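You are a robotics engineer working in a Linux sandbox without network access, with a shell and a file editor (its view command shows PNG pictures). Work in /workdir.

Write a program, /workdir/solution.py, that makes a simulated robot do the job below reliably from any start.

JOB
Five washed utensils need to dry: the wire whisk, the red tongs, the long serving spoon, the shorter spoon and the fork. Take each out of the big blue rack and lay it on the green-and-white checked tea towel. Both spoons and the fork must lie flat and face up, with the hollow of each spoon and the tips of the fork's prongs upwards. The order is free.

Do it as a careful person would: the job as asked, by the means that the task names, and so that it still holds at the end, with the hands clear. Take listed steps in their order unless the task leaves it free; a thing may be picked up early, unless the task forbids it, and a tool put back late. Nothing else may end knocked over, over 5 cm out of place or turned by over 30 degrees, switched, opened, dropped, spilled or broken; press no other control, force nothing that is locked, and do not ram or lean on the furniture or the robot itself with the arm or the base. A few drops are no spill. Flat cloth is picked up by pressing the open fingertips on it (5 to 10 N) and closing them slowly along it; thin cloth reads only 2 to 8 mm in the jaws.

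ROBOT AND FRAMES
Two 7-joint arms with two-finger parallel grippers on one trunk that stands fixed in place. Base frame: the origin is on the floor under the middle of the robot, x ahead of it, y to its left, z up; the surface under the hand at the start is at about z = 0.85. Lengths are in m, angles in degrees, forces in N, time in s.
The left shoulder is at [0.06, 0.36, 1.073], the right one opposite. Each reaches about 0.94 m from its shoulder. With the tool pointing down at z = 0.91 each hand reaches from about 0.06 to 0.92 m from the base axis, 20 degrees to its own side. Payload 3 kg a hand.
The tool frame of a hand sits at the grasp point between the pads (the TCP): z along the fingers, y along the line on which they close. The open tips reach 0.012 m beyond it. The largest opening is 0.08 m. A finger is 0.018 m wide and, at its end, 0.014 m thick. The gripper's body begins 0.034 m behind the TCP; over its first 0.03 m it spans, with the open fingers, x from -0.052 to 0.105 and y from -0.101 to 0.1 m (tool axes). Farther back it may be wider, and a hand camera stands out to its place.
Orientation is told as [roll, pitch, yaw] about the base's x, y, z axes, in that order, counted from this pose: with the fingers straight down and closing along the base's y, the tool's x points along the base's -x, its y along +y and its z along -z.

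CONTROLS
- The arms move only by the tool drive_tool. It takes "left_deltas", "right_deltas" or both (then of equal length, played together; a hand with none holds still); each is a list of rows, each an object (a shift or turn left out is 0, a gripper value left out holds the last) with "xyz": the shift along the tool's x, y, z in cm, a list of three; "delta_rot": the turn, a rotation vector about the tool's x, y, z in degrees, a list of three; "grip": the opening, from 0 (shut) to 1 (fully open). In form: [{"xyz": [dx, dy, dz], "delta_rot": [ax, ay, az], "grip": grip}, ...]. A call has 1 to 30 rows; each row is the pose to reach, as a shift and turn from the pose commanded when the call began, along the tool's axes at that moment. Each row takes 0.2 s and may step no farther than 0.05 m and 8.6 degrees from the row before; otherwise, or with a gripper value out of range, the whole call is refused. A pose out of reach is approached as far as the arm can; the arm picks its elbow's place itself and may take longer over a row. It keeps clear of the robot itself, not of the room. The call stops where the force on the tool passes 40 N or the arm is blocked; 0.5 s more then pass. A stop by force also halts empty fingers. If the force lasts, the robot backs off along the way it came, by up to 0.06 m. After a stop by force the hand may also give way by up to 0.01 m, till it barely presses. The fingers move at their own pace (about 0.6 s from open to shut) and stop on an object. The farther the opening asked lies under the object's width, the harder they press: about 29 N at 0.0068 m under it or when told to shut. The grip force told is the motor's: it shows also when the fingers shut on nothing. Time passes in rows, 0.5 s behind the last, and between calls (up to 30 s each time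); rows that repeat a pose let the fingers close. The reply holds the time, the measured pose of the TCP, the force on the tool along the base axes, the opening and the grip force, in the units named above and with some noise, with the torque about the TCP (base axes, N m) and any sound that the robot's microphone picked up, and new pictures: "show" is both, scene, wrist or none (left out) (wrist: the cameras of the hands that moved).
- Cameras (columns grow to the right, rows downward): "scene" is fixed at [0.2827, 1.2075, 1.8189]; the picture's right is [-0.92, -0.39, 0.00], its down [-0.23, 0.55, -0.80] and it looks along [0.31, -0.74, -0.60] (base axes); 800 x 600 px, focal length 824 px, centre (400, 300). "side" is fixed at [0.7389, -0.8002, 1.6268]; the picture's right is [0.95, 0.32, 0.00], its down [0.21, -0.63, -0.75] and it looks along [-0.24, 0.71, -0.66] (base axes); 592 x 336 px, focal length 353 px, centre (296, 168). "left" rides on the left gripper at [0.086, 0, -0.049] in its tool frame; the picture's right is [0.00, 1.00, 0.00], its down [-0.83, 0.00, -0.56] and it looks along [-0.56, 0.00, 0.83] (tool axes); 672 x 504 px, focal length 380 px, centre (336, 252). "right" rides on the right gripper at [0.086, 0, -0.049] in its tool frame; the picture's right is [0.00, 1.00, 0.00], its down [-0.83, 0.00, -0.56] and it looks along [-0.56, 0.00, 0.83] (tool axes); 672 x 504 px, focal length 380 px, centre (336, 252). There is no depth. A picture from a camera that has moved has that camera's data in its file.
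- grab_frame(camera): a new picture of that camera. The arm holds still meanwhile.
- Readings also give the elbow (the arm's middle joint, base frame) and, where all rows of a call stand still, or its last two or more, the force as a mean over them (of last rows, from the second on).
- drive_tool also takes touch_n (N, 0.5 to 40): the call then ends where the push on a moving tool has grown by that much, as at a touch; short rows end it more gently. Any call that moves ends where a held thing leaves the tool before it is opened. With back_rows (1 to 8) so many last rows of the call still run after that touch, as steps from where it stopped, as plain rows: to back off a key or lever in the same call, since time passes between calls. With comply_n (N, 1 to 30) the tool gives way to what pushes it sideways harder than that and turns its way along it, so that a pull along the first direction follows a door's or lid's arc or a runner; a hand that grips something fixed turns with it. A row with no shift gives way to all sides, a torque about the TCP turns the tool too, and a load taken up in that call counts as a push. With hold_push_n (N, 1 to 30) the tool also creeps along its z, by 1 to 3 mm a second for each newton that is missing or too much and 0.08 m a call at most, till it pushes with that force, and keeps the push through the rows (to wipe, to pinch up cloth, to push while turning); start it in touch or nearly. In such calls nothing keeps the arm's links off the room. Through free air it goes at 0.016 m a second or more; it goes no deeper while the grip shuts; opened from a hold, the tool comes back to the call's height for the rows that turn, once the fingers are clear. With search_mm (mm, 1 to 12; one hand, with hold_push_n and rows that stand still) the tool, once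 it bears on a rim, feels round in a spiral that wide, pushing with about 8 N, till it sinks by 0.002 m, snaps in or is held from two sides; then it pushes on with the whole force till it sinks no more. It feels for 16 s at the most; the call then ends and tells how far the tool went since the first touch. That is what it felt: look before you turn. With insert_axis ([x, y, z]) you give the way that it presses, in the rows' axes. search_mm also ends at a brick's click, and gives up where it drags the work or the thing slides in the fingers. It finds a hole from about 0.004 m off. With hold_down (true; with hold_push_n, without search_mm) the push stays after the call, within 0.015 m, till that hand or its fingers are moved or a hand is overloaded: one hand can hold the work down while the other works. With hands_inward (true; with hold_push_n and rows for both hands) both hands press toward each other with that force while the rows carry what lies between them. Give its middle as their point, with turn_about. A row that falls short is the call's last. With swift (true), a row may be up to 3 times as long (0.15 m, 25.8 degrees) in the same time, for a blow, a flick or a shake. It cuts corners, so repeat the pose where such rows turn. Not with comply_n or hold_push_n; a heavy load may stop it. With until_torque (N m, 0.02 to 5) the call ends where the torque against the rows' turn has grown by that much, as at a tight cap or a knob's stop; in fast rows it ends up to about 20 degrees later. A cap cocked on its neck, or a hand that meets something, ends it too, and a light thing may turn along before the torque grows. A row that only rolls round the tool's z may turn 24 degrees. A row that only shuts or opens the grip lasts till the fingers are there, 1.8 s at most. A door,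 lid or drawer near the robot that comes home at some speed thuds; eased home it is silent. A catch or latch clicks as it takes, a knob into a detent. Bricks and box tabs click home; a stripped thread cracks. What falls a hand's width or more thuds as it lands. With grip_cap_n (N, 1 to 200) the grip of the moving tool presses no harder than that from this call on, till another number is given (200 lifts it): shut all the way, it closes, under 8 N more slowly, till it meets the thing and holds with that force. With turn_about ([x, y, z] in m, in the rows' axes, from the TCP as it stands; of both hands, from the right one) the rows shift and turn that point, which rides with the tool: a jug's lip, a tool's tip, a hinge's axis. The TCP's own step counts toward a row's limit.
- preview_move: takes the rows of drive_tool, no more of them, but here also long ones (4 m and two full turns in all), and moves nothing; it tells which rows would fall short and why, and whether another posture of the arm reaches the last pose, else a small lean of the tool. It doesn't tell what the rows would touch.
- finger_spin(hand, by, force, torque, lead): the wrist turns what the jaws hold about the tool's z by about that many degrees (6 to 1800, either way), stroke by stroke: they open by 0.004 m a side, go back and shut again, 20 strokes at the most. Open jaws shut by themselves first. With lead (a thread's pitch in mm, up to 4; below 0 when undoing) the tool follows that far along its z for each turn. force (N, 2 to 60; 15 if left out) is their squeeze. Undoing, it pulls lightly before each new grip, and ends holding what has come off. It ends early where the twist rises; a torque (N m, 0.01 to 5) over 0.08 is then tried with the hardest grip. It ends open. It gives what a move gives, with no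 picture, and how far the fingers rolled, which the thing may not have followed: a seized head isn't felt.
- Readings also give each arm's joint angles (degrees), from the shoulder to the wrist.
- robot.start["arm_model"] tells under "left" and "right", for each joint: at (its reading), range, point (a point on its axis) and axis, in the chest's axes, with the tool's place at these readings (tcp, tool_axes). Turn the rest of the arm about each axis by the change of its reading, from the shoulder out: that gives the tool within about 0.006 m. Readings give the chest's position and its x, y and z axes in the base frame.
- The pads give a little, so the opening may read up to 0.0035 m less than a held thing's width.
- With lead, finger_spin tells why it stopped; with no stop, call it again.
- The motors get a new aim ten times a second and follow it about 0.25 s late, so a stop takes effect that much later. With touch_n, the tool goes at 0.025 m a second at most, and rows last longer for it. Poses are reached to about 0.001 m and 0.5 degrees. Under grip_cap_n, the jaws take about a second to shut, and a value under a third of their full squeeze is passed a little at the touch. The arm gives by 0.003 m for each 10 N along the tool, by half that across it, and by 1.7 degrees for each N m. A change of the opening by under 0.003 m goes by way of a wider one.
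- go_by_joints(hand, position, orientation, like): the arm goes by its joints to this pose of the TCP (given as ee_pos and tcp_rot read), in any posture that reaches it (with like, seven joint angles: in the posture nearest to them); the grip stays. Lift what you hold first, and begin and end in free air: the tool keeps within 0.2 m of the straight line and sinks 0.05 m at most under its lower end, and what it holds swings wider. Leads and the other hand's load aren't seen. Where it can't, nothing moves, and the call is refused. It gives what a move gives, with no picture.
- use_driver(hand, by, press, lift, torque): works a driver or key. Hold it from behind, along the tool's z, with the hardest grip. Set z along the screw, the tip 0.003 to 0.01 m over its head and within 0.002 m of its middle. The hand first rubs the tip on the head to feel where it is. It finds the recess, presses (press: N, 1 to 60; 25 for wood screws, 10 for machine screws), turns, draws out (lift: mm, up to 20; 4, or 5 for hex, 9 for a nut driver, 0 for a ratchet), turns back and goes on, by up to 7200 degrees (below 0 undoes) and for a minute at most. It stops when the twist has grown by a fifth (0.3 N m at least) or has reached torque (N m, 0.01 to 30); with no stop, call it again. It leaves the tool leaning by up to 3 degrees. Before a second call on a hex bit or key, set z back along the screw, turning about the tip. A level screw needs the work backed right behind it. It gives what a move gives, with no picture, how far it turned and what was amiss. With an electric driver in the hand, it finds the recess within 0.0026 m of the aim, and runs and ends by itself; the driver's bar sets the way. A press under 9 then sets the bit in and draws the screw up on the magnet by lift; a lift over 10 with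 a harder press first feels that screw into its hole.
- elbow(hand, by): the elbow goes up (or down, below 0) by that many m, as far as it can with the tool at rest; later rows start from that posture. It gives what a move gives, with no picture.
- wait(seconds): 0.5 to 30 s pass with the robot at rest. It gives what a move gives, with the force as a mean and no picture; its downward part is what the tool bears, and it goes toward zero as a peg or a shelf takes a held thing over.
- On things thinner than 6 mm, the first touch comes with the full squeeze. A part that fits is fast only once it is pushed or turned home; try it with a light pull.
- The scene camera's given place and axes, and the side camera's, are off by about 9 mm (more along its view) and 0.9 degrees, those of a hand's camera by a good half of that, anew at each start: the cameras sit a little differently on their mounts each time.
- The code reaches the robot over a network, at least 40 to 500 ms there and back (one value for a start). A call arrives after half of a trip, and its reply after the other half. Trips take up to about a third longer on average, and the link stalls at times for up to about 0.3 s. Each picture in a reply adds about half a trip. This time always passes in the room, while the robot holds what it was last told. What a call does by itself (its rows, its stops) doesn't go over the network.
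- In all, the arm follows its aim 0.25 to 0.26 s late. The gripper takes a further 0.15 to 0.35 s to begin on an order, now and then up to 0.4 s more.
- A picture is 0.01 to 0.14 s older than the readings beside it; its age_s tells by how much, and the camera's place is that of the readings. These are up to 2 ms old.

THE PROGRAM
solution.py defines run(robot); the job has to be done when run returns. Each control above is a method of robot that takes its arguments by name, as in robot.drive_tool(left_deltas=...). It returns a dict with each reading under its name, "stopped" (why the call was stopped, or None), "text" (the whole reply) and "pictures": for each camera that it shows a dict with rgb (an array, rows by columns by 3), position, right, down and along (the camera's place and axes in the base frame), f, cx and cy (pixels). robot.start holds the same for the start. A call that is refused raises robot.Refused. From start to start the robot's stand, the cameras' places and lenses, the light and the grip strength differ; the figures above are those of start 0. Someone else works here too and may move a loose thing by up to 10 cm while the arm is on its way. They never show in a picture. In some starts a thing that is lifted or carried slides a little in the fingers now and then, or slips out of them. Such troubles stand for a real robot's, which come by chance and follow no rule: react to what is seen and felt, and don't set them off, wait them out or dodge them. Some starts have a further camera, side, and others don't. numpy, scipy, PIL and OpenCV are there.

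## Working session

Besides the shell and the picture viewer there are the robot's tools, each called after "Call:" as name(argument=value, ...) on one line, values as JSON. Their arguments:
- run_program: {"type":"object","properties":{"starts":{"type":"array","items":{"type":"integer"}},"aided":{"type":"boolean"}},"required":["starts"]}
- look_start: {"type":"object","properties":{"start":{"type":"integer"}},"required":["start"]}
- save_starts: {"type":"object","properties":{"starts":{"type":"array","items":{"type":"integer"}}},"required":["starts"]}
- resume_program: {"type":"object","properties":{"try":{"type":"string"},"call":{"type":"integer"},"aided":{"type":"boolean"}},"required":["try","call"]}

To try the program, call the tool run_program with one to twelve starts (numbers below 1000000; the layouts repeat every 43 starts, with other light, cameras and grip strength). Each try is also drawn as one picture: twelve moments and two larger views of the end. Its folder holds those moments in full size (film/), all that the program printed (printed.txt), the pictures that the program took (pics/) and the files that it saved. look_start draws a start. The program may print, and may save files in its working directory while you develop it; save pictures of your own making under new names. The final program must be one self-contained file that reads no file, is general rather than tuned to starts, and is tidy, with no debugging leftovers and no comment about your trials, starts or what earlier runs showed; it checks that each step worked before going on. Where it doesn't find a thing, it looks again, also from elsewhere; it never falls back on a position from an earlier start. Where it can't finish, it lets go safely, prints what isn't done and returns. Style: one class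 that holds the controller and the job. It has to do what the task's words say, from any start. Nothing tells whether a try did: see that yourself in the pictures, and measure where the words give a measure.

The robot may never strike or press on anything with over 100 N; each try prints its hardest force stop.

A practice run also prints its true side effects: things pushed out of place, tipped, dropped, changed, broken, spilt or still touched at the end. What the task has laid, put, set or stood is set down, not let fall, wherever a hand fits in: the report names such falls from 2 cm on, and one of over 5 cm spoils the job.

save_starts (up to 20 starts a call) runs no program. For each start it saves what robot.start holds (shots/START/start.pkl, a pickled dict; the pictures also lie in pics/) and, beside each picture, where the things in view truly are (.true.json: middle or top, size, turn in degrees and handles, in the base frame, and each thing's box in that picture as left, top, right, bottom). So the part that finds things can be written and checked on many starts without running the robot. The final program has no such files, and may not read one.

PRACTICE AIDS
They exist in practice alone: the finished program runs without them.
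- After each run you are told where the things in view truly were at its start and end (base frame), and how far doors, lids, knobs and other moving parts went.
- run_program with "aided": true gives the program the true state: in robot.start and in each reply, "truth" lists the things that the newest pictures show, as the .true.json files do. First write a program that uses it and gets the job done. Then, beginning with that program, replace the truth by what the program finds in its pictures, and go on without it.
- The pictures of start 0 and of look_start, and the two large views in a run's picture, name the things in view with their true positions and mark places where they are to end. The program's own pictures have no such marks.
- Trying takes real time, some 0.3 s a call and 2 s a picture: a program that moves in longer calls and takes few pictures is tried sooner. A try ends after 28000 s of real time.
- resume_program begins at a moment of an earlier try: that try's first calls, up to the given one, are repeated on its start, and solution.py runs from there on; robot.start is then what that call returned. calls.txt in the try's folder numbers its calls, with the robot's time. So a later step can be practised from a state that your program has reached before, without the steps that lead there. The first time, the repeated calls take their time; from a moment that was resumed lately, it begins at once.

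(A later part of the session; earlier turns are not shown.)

View /workdir/dev/v.png

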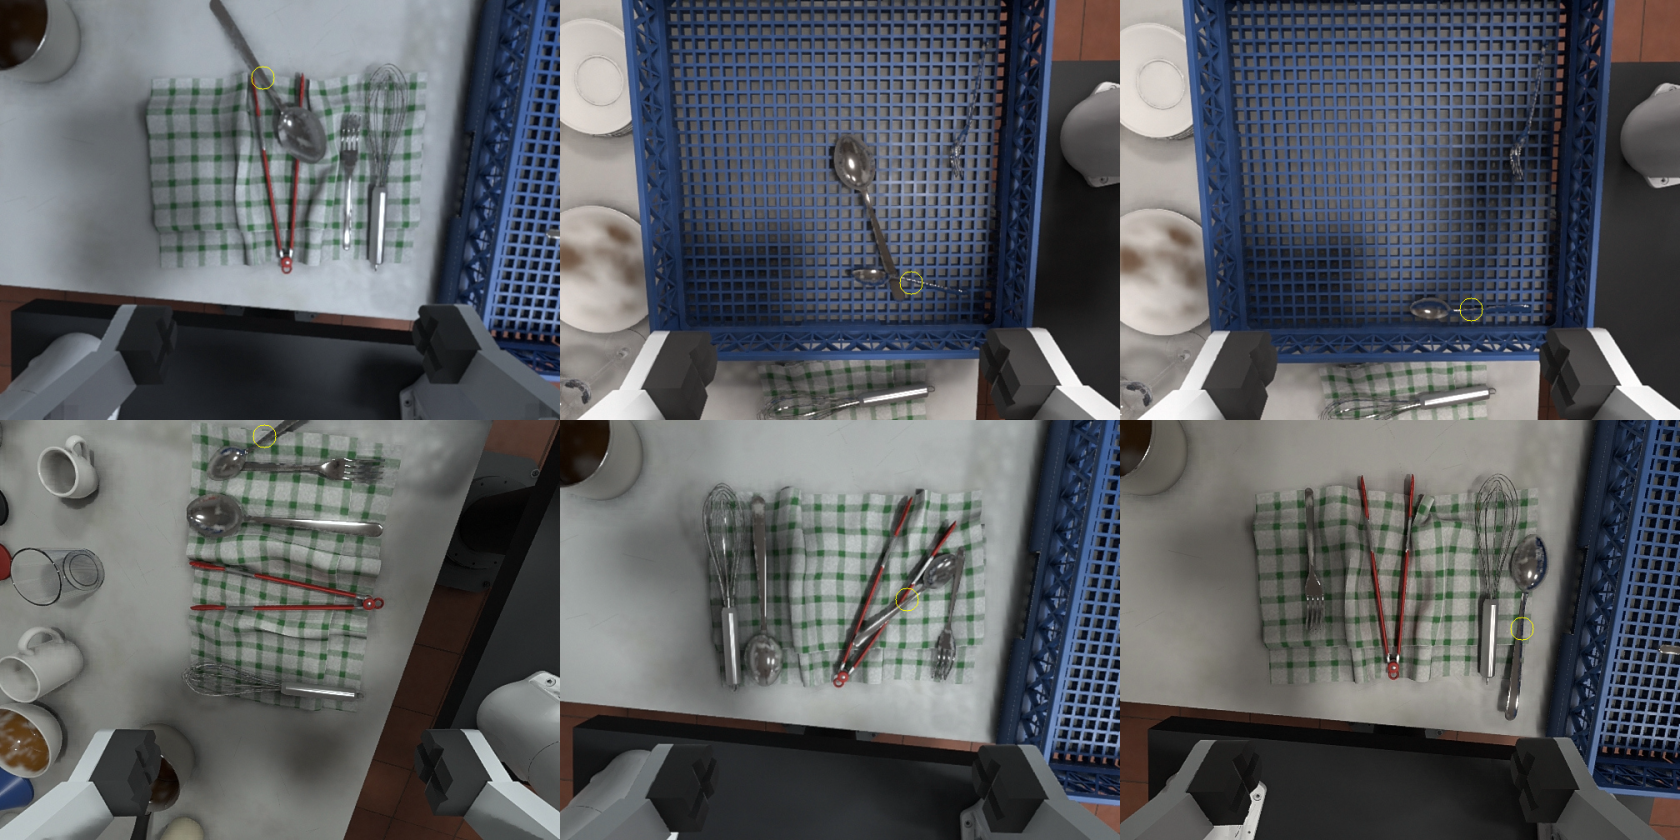

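```bash
cd /workdir; cat dev/build.sh; wc dev/main.py; cat /tmp/b.txt | tail -20; ps aux | grep python | head
```

```text
#!/bin/sh
cd /workdir
if [ "$1" = final ]; then cp dev/main.py solution.py; else cat dev/main.py dev/harness.py $1 > solution.py; fi
 1207  8093 66004 dev/main.py
dict(BARE=0.6,MINW=0.5) 79 hit, quartiles [0.72 0.78 0.88 0.92] 14_3:158foIt99=0.58 14_13:249spIt149=0.6 19_34:201seOt172=0.63 17_22:146foIt99=0.64 14_16:280spIt177=0.7 14_16:334spIt177=0.7 19_31:76whIt143=0.71 15_18:379spOt174=0.72 587s
  missed 14_16:234seOt17=0.47 14_16:246seOt17=0.51 14_3:111foIt99=0.5 14_3:259spIt142=0.45 14_3:271spIt142=0.48 14_3:332spIt14=0.49 14_3:344spIt14=0.44 15_18:468spOt174=0.0 15_19:251spOt19=0.56 17_22:114foIt99=0.44 19_34:169seOt172=0.51
   38 false 14_3:265spOt142=0.59 14_3:338spOt14=0.56 17_22:131foOt99=0.55 14_3:152spOt17=0.55 19_34:152seIt172=0.53 15_19:330seIt179=0.53 14_3:152foOt99=0.53 17_22:152foOt99=0.52 14_3:277spOt142=0.51 14_3:204seOt3=0.5
agent     2369  0.0  0.0   4320  2660 ?        S    13:29   0:00 grep python
```

```bash
cd /workdir; sed -n 1,420p dev/main.py
```

```text
"""Takes five washed utensils out of the blue rack and lays them on the checked tea towel."""
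import contextlib
import functools
import itertools

import cv2
import numpy as np
from scipy.optimize import least_squares
from scipy.spatial.transform import Rotation

# ---- The robot (lengths in m, angles in degrees) ----
TOOL_DOWN = np.diag([-1.0, 1.0, -1.0])
SHOULDER = {"left": np.array([0.06, 0.36, 1.073]), "right": np.array([0.06, -0.36, 1.073])}
ELBOW = 3  # its place among an arm's joints
WRIST_REACH = 0.713
WRIST_MIDDLE = {"left": -45.0, "right": 45.0}  # the tool's yaw to the arm's line, with the last joint in the middle
CAMERA_ON_TOOL = np.array([0.086, 0.0, -0.049])
GAZE = np.radians(27.0)  # from the tool's z to the middle of what the fingers leave in view
MAX_OPENING = 0.08
FINGERTIP = 0.012
EMPTY = 0.0008  # jaws that read less hold nothing
ON_EDGE = 0.0035  # and jaws that read less hold a handle that stands on its edge
COUNTER_Z = 0.85
TRAVEL_Z = 1.02
CARRY_Z = 1.15  # a utensil clears the rack's rim from here even if it swings down in the fingers
LEAN = 15.0  # the hand holds things at this pitch, which extends its reach and its camera's view
REST = {"left": np.array([0.35, 0.55, 1.25]), "right": np.array([0.42, -0.4, 1.2])}
MEETING = np.array([0.52, 0.0, 1.15])  # where one hand passes a thing to the other

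# ---- The things ----
RED, GREEN, BLUE = range(3)
RACK_FLOOR_Z = COUNTER_Z + 0.013
RACK_RIM_Z = COUNTER_Z + 0.102
RACK_HALF_SIZE = 0.25
RACK_WALL = 0.012
SIDES = np.array([0.0, 90.0, 180.0, 270.0])
CLOTH_Z = COUNTER_Z + 0.004
# A utensil's pose is (x, y, z, yaw, pitch, roll) of the point under its middle, with x towards its head.
# Its shape is made of strands of oval sections: (x, y, z, half width, half height) in mm and how solid it is there.
# They are laid in this order, so that little is carried over or set down beside a spoon, which rocks easily.
SHAPES = {
    "tongs": [[(-108, 9 * side, 15, 2.5, 10, 1), (31, 24 * side, 15, 2.5, 9, 1), (35, 24.5 * side, 15, 2, 8, -1),
               (72, 28 * side, 15, 2, 8, -1), (78, 29 * side, 15, 3, 10, 1), (108, 31.5 * side, 15, 3, 15, 1),
               (129, 33 * side, 15, 2, 6, 1)] for side in (-1, 1)] + [[(-138, 0, 15, 6, 6, 1), (-120, 0, 15, 9, 12, 1)]],
    "fork": [[(-96, 0, 2, 3, 1, 1), (-90, 0, 2, 5, 1, 1), (-75, 0, 2, 4.7, 1, 1), (-20, 0, 9, 3.6, 1, 1),
              (5, 0, 11, 2.8, 1, 1), (15, 0, 11, 2.5, 1, 1), (25, 0, 9, 6.5, 1, 1), (35, 0, 7, 11, 1, 1),
              (48, 0, 3, 12, 1, 1), (52, 0, 2, 12, 1, 0.5), (62, 0, 1, 12, 1, 0.5), (80, 0, 7, 12, 1, 0.5),
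              (97, 0, 20, 11, 1, 0.4)]],
    "serving spoon": [[(-134, 0, 2, 3, 1, 1), (-125, 0, 2, 8.3, 1, 1), (-100, 0, 2.5, 8, 1, 1), (-20, 0, 14, 6, 1, 1),
                       (32, 0, 21, 4.2, 1, 1), (53, 0, 19.5, 5, 1, 1), (60, 0, 19, 15, 2, 1), (72, 0, 18, 24, 3, 1),
                       (94, 0, 16, 28.5, 3, 1), (112, 0, 15, 24, 3, 1), (126, 0, 14, 14, 2, 1), (134, 0, 14, 3, 1, 1)]],
    "whisk": [[(-134, 0, 11, 10, 10, 1), (-24, 0, 17, 10.5, 10.5, 1), (-16, 0, 17, 5, 5, 1), (20, 0, 20, 11, 11, 0.7),
               (60, 0, 23, 21, 21, 0.4), (100, 0, 26, 27, 27, 0.3), (125, 0, 28, 22, 22, 0.3), (143, 0, 29, 6, 6, 0.3)]],
    "spoon": [[(-94, 0, 2, 3, 1, 1), (-88, 0, 2, 6, 1, 1), (-70, 0, 2, 5.7, 1, 1), (-10, 0, 12.5, 3.8, 1, 1),
               (20, 0, 17, 2.8, 1, 1), (34, 0, 16, 3.5, 1, 1), (40, 0, 15, 11, 1, 1), (50, 0, 13, 17, 2, 1),
               (64, 0, 12, 19.5, 2, 1), (78, 0, 11, 17, 2, 1), (88, 0, 11, 11, 1, 1), (94, 0, 11, 3, 1, 1)]],
}
GRIP_AT = {"tongs": -0.005, "whisk": -0.045, "fork": -0.008, "serving spoon": 0.012, "spoon": 0.0}
GRIP_AT_FACE_DOWN = {"fork": 0.05, "serving spoon": -0.045, "spoon": -0.045}  # where they then arch off the ground
HELD_WIDTH = {"tongs": (0.008, 0.024), "whisk": (0.015, 0.025), "fork": (ON_EDGE, 0.026),
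              "serving spoon": (ON_EDGE, 0.017), "spoon": (ON_EDGE, 0.013)}
NEEDS_LEVEL = {"tongs": 0.1, "whisk": 0.3, "fork": 0.7, "serving spoon": 1.0, "spoon": 1.0}
RESTING_ROLLS = {"tongs": (0,), "whisk": (0,), "fork": (0, 180, 90, -90), "serving spoon": (0, 180), "spoon": (0, 180)}
FACE_UP = ("fork", "serving spoon", "spoon")
ROCKED_TILT = 8.0  # a spoon that seems to lean more is patted flat
MAX_TILT = 16.0  # and what seems to lean more than this is laid anew
MAX_TRIES = 10
BARE = 0.6
MINW = 0.5
ALONG = 0.009
SAME = 0.45  # two finds that overlap more are one thing
SEEN = 0.42  # the least agreement between a shape and the pictures that counts as seeing it
CONFIRMED = 0.46  # the least that a closer look has to give
SURE = 0.58  # the agreement that needs no closer look


def rotation(angles):
    """The tool's axes for (yaw, pitch, roll)."""
    return Rotation.from_euler("ZYX", angles, degrees=True).as_matrix() @ TOOL_DOWN


def heading(yaw):
    """The level unit vector at this yaw."""
    return np.array([np.cos(np.radians(yaw)), np.sin(np.radians(yaw)), 0.0])


def wrap(angle, low=-180.0, period=360.0):
    return (angle - low) % period + low


def azimuth(hand, position):
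    return np.degrees(np.arctan2(position[1] - SHOULDER[hand][1], position[0] - SHOULDER[hand][0]))


def wrist_yaw(hand, position, yaw):
    """The same yaw, counted as the wrist joint reaches it at this position."""
    return wrap(yaw, azimuth(hand, position) + WRIST_MIDDLE[hand] - 180)


def stretch(hand, position, angles):
    """The distance from the shoulder to the wrist that a tool pose needs."""
    axis = rotation(angles)[:, 2]
    arm = position - 0.207 * axis - SHOULDER[hand]
    return np.hypot(np.linalg.norm(np.cross(arm, axis)) - 0.088, arm @ axis)


def in_reach(hand, position, angles):
    """The position, drawn towards the shoulder till the arm reaches it with ease."""
    position = np.array(position)
    while stretch(hand, position, angles) > WRIST_REACH - 0.015 and position[0] > 0.2:
        position -= 0.005 * heading(azimuth(hand, position))
    return position


def viewing_pose(target, eye, yaw):
    """The tool pose at which a hand camera at `eye` has `target` in the middle of its free view."""
    ray = (target - eye) / np.linalg.norm(target - eye)
    roll = np.arcsin(ray @ heading(yaw + 90) / np.cos(GAZE))
    pitch = np.arctan2(np.tan(GAZE), np.cos(roll)) - np.arctan2(ray @ heading(yaw), -ray[2])
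    angles = np.array([yaw, np.degrees(pitch), np.degrees(roll)])
    return eye - rotation(angles) @ CAMERA_ON_TOOL, angles


# ---- Pictures ----
def remount(view, mount):
    """The view with its camera shifted and turned by `mount`, given in the camera's axes."""
    return dict(view, position=view["position"] + mount[:3] @ view["axes"],
                axes=Rotation.from_rotvec(mount[3:]).as_matrix() @ view["axes"])


def project(view, points):
    local = (points - view["position"]) @ view["axes"].T
    return local[..., :2] / np.maximum(local[..., 2:], 1e-3) * view["f"] + view["centre"]


def sample(view, image, points):
    """The values of an image of this view at points in the room; NaN outside of it."""
    pixels = project(view, points).astype(np.float32)
    return cv2.remap(image, pixels, None, cv2.INTER_LINEAR, borderValue=(np.nan,) * 4)


def hide(view, points):
    """Blanks the part of a view that a body with these corners covers."""
    cv2.fillConvexPoly(view["colour"], cv2.convexHull(project(view, points).astype(np.int32)), (np.nan,) * 3)


def plane(centre, yaw, half_size, cell):
    """A level grid of points whose first index runs along `yaw`."""
    along, across = (np.arange(-round(half / cell), round(half / cell) + 1) * cell for half in half_size)
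    return centre + along[:, None, None] * heading(yaw) + across[None, :, None] * heading(yaw + 90)


def make_view(picture):
    """A picture as white-balanced logarithms of its colours, with its camera's data."""
    colour = np.log(picture["rgb"].astype(np.float32) + 12.0)
    grey = colour[(np.ptp(colour, axis=2) < 0.18) & (colour[..., 1] > 4.0) & (colour[..., 1] < 5.5)]
    return {"colour": colour - (np.median(grey - grey[:, 1:2], axis=0) if len(grey) else 0.0),
            "position": np.array(picture["position"]),
            "axes": np.array([picture["right"], picture["down"], picture["along"]]),
            "f": picture["f"], "centre": np.array([picture["cx"], picture["cy"]]) - 0.5}


def tint(colour, channel):
    """How far one colour channel exceeds both others."""
    return colour[..., channel] - np.maximum(colour[..., channel - 1], colour[..., channel - 2])


def largest_patch(mask, gap):
    """The largest region of a mask once gaps of so many cells are closed."""
    mask = cv2.morphologyEx(mask.astype(np.uint8), cv2.MORPH_OPEN, np.ones((3, 3)))
    mask = cv2.morphologyEx(np.pad(mask, gap), cv2.MORPH_CLOSE, np.ones((gap, gap)))[gap:-gap, gap:-gap]
    count, labels, stats, _ = cv2.connectedComponentsWithStats(mask)
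    return labels == 1 + np.argmax(stats[1:, cv2.CC_STAT_AREA]) if count > 1 else mask > 0


def texture(view, points):
    """The local contrast of the red channel, in which the towel's stripes are darkest."""
    red = sample(view, np.ascontiguousarray(view["colour"][..., 0]), points)
    seen = np.isfinite(red)
    red = np.where(seen, red, np.nanmean(red))
    return cv2.GaussianBlur(red, (0, 0), 0.8) - cv2.GaussianBlur(red, (0, 0), 10), seen


def fit_mount(views, centre):
    """How the camera truly sits on the hand: the mount with which all rays to the towel's checks meet."""
    mount = np.zeros(6)
    grid = plane(centre, 0.0, (0.23, 0.27), 0.001)
    for _ in range(2):
        placed = [remount(view, mount) for view in views]
        images = [np.clip(128 + 200 * texture(view, grid)[0], 0, 255).astype(np.uint8) for view in placed]
        cloth = largest_patch(tint(sample(placed[0], placed[0]["colour"], grid), GREEN) > 0.12, 41)
        corners = cv2.goodFeaturesToTrack(images[0], 400, 0.03, 7, blockSize=7,
                                          mask=cv2.erode(cloth.astype(np.uint8), np.ones((9, 9))))
        rays, good = [], []
        for view, image in zip(placed, images):
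            likeness = cv2.matchTemplate(image[30:-30, 30:-30], images[0][60:-60, 60:-60], cv2.TM_CCOEFF_NORMED)
            shift = np.float32(cv2.minMaxLoc(likeness)[3]) - 30
            flow = dict(winSize=(17, 17), maxLevel=1, flags=cv2.OPTFLOW_USE_INITIAL_FLOW)
            there, found, error = cv2.calcOpticalFlowPyrLK(images[0], image, corners, corners + shift, **flow)
            back = cv2.calcOpticalFlowPyrLK(image, images[0], there, there - shift, **flow)[0]
            good.append(((found > 0) & (error < 14) & (np.linalg.norm(back - corners, axis=2) < 0.5))[:, 0])
            ray = (grid[0, 0] + np.pad(there[:, 0, ::-1], ((0, 0), (0, 1))) * 0.001 - view["position"]) @ view["axes"].T
            rays.append(ray / np.linalg.norm(ray, axis=1, keepdims=True))
        shared = np.sum(good, axis=0) >= 3
        rays, good = np.array(rays)[:, shared], np.array(good)[:, shared]

        def misses(trial):
            moved = [remount(view, trial) for view in views]
            eyes = np.array([view["position"] for view in moved])
            ways = rays @ np.array([view["axes"] for view in moved])
            aside = (np.eye(3) - ways[..., :, None] * ways[..., None, :]) * good[..., None, None]
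            spots = np.linalg.solve(aside.sum(0), np.einsum("vpij,vj->pi", aside, eyes)[..., None])[..., 0]
            return np.append(np.einsum("vpij,vpj->vpi", aside, spots - eyes[:, None])[good] / 0.0004, trial / 0.005)

        mount = least_squares(misses, mount, loss="soft_l1", f_scale=0.5, x_scale=0.005).x
    return mount


# ---- The towel and the rack ----
def outline(views, grid, channel):
    """The rectangle (middle, yaw, half sizes) round the largest green or blue patch on a 2 mm grid, or None."""
    least, gap = {GREEN: (0.05, 23), BLUE: (0.16, 9)}[channel]
    tints = np.array([tint(sample(view, cv2.blur(view["colour"], (3, 3)), grid), channel) for view in views])
    patch = grid[largest_patch((tints > least).sum(axis=0) > 0.5 * np.isfinite(tints).sum(axis=0), gap)]
    if len(patch) * 0.002 ** 2 < 0.025:
        return None
    middle, size, yaw = cv2.minAreaRect(patch[:, :2].astype(np.float32))
    if size[0] > size[1]:
        size, yaw = size[::-1], yaw + 90
    return np.array([*middle, np.median(patch[:, 2])]), wrap(yaw, -90, 180), np.array(size) / 2 + 0.001


def relief(views, centre, yaw, half_size):
    """A 4 mm grid of points on the towel, each at the height where the views agree on its pattern."""
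    grid = plane(centre, yaw, half_size, 0.001)
    heights = COUNTER_Z + np.arange(-0.004, 0.047, 0.002)
    discord = []
    for height in heights:
        grid[..., 2] = height
        contrast, seen = map(np.array, zip(*(texture(view, grid) for view in views)))
        count, contrast = seen.sum(axis=0, dtype=np.float32), seen * contrast
        energy = (contrast ** 2).sum(axis=0)
        shared, whole = (cv2.GaussianBlur(image, (0, 0), 4)[::4, ::4]
                         for image in (contrast.sum(axis=0) ** 2 - energy, (count - 1) * energy))
        discord.append(1 - shared / (whole + 0.02) + height - heights[0])
    weight = (np.min(discord, axis=0) / discord) ** 12
    grid = grid[::4, ::4].copy()
    grid[..., 2] = cv2.medianBlur(np.float32(np.tensordot(heights, weight, 1) / weight.sum(axis=0)), 3)
    return grid


def within(rectangle, points):
    """How far points lie inside a rectangle."""
    middle, yaw, half_size = rectangle
    return (half_size - np.abs((points - middle) @ np.array([heading(yaw), heading(yaw + 90)]).T)).min(axis=-1)


def wall(rack, outward):
    """Points on both faces of the rack's wall that looks this way."""
    places = itertools.product((RACK_HALF_SIZE, RACK_HALF_SIZE - RACK_WALL), np.linspace(-1, 1, 51) * RACK_HALF_SIZE,
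                               (0, -0.012, -0.025, -0.045, RACK_FLOOR_Z - RACK_RIM_Z))
    return rack[0] + np.array(list(places)) @ np.array([heading(outward), heading(outward + 90), [0, 0, 1]])


def walls(rack):
    return np.vstack([wall(rack, outward) for outward in rack[1] + SIDES])


def hide_walls(view, rack, target):
    """Blanks those of the rack's walls that stand between the camera and a point."""
    for outward in rack[1] + SIDES:
        beyond = (np.array([view["position"], target]) - rack[0]) @ heading(outward) > RACK_HALF_SIZE
        if beyond[0] != beyond[1]:
            hide(view, wall(rack, outward))
    return view


# ---- The utensils ----
@functools.cache
def sections(name):
    """The utensil's sections at close steps, in m."""
    rows = []
    for strand in map(np.array, SHAPES[name]):
        along = np.arange(strand[0, 0], strand[-1, 0], 2.5)
        rows.append(np.column_stack([np.interp(along, strand[:, 0], column) for column in strand.T]))
    return np.vstack(rows) * ([0.001] * 5 + [1])


def half_width(name, along):
    strand = np.array(SHAPES[name][0]) / 1000
    return np.interp(along, strand[:, 0], np.abs(strand[:, 1]) + strand[:, 3])


def frame(pose):
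    return Rotation.from_euler("ZYX", pose[..., 3:], degrees=True).as_matrix()


def spine(name, pose):
    """The middles of the utensil's sections in the room."""
    return pose[:3] + sections(name)[:, :3] @ frame(pose).T


def skin(name, pose):
    """Points on the utensil's sides and top."""
    shape, middles, side = sections(name), spine(name, pose), heading(pose[3] + 90)
    return np.vstack([middles + shape[:, 3:4] * side, middles - shape[:, 3:4] * side, middles + shape[:, 4:5] * [0, 0, 1]])


def distance_to(name, pose, points):
    """How far points lie outside the utensil's outline, seen from above."""
    along, aside = ((points - pose[:3]) @ heading(pose[3] + turn) for turn in (0, 90))
    ends = sections(name)[:, 0]
    return np.maximum(np.abs(aside) - half_width(name, along), np.maximum(ends.min() - along, along - ends.max()))


def handle_at(name, pose, along):
    """The middle of the utensil's section so far from its middle."""
    off = np.abs(sections(name)[:, 0] - along)
    return spine(name, pose)[off < off.min() + 0.001].mean(axis=0)


def overlap(name, pose, other, other_pose, margin=0.003):
    """The share of the utensil's length that lies over another's outline."""
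    return np.mean(distance_to(other, other_pose, spine(name, pose)) < margin)


def shoved(name, pose, along, shift):
    """Where the lying utensil slides and swings to when it is shifted so far from its middle."""
    lever, inertia, side = along - GRIP_AT[name], 0.5 * sections(name)[:, 0].max() ** 2, heading(pose[3] + 90)
    give = shift @ side / (inertia + lever ** 2)
    return pose + [*give * inertia * side, np.degrees(give * lever), 0, 0]


def tilt(pose):
    return np.degrees(np.arccos(np.clip(frame(pose)[2, 2], -1, 1)))


def is_face_down(name, pose):
    return name in FACE_UP and tilt(pose) > 125


def resting_poses(name, pose, ground):
    """The poses in which the utensil could rest at this place, face up first."""
    shape, pitches, poses = sections(name), np.arange(-15.0, 15.0), []
    for roll in RESTING_ROLLS[name]:
        up = frame(np.array([0, 0, 0, 0, 0, roll]))[2]
        underside = shape[:, :3] @ up - shape[:, 3:5] @ np.abs(up[1:])
        lifts = np.max(np.outer(np.tan(np.radians(pitches)), shape[:, 0]) - underside, axis=1)
        lift, pitch = (lifts.min(), pitches[np.argmin(lifts)]) if roll else (0.0, 0.0)
        rest = np.array([0, 0, ground + lift, pose[3], pitch, roll])
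        rest[:2] = (handle_at(name, pose, 0.0) - handle_at(name, rest, 0.0))[:2]
        poses.append(rest)
    return poses


def propped(name, pose):
    """The two poses in which one end of the resting utensil is raised onto something."""
    return [pose + [0, 0, sections(name)[:, 0].max() * np.sin(np.radians(18)), 0, pitch, 0] for pitch in (-18, 18)]


def features(view, name):
    """The view's colours, how like the utensil each pixel is (red for the tongs, else colourless), and its fine lines."""
    colour = view["colour"]
    if name == "tongs":
        alike = tint(colour, RED) / 0.3 - 0.5
    else:
        green = colour[..., 1] - (colour[..., 0] + colour[..., 2]) / 2
        alike = 1.15 - np.maximum(np.maximum(tint(colour, BLUE) / 0.3, green / 0.1), tint(colour, RED) / 0.5)
    lines = np.maximum(*(cv2.morphologyEx(np.nan_to_num(colour[..., 1]), kind, np.ones((3, 3)))
                         for kind in (cv2.MORPH_TOPHAT, cv2.MORPH_BLACKHAT)))
    lines = cv2.GaussianBlur(lines, (0, 0), 1.5) ** 2
    return np.dstack([colour, np.clip(alike, 0, 1), lines / (lines + 0.0064)]).astype(np.float32)


def unbroken(alike, window):
    """The likeness, much lessened where the rack's bars or the towel's stripes cross within the window."""
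    alike = np.nan_to_num(alike, nan=1.0)
    return 0.25 * alike + 0.75 * cv2.morphologyEx(alike, cv2.MORPH_OPEN, np.ones(window))


def agreement(view, image, shape, poses, band):
    """For each pose and section, how well the image shows the section's two edges and what lies between them."""
    axes = frame(poses)
    middle = poses[:, None, :3] + shape[:, :3] @ axes.transpose(0, 2, 1)
    normal = np.cross(axes[:, None, :, 0], middle - view["position"])
    normal /= np.linalg.norm(normal, axis=2, keepdims=True)
    extent = np.linalg.norm(normal @ axes[:, :, 1:] * shape[:, 3:5], axis=2, keepdims=True)
    centre = project(view, middle)
    rim = project(view, middle + normal * extent) - centre
    pixel = 1 / np.maximum(np.linalg.norm(rim, axis=2, keepdims=True), 0.1)
    inner, outer, far = np.maximum(1 - band * pixel, 0), 1 + band * pixel, 1 + 5 * pixel
    spots = np.array([centre + share * rim for share in (-outer, -inner, 0, inner, outer, -far, far)], np.float32)
    values = cv2.remap(image, spots.reshape(-1, len(shape), 2), None, cv2.INTER_LINEAR, borderValue=(np.nan,) * 4)
    values[..., 3] = unbroken(values[..., 3], (1, 13))
    values = values.reshape(len(spots), len(poses), len(shape), -1)
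    step = np.linalg.norm(values[[0, 4], ..., :3] - values[[1, 3], ..., :3], axis=3)
    edges, inside, outside = step / (step + 0.3), values[1:4, ..., 3].mean(axis=0), values[[0, 4], ..., 3]
    contrast = inside - outside + BARE * edges * inside * outside  # on the bare counter, only its edges show steel
    wires = values[1:4, ..., 4].mean(axis=0) - values[5:, ..., 4]
    sides = 0.5 * edges + contrast * shape[:, 5] + 2.5 * wires * (1 - np.abs(shape[:, 5]))
    marks = (1 - MINW) * sides.mean(axis=0) + MINW * sides.min(axis=0)
    return np.where(np.isnan(values[2, ..., 0]), np.nan, marks)


def refine(views, name, pose, spread):
    """The pose near this one that agrees best with the views, and its agreement.

    `spread` tells how far to search: along, across and up, then in yaw, pitch and roll."""
    shape = sections(name)
    weight = np.tile(np.where(shape[:, 3] > 0.011, 2 * shape[:, 5], 1.0), len(views))
    images = [features(view, name) for view in views]
    random = np.random.default_rng(0)
    spread, axes = np.array(spread), np.array([heading(pose[3]), heading(pose[3] + 90), [0, 0, 1]])
    for band in (5, 4, 3, 2.5, 2, 2, 1.5, 1.5, 1.5, 1.5, 1.5, 1.5):
        steps = np.vstack([np.zeros(6), random.normal(size=(160, 6)) * spread])
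        poses = pose + np.hstack([steps[:, :3] @ axes, steps[:, 3:]])
        marks = np.hstack([agreement(view, image, shape, poses, band) for view, image in zip(views, images)])
        scores = np.nan_to_num(marks) @ weight / (np.isfinite(marks) @ weight + 5)
        best = np.argsort(-scores)[:10]
        pose = poses[best[:4]].mean(axis=0)
```

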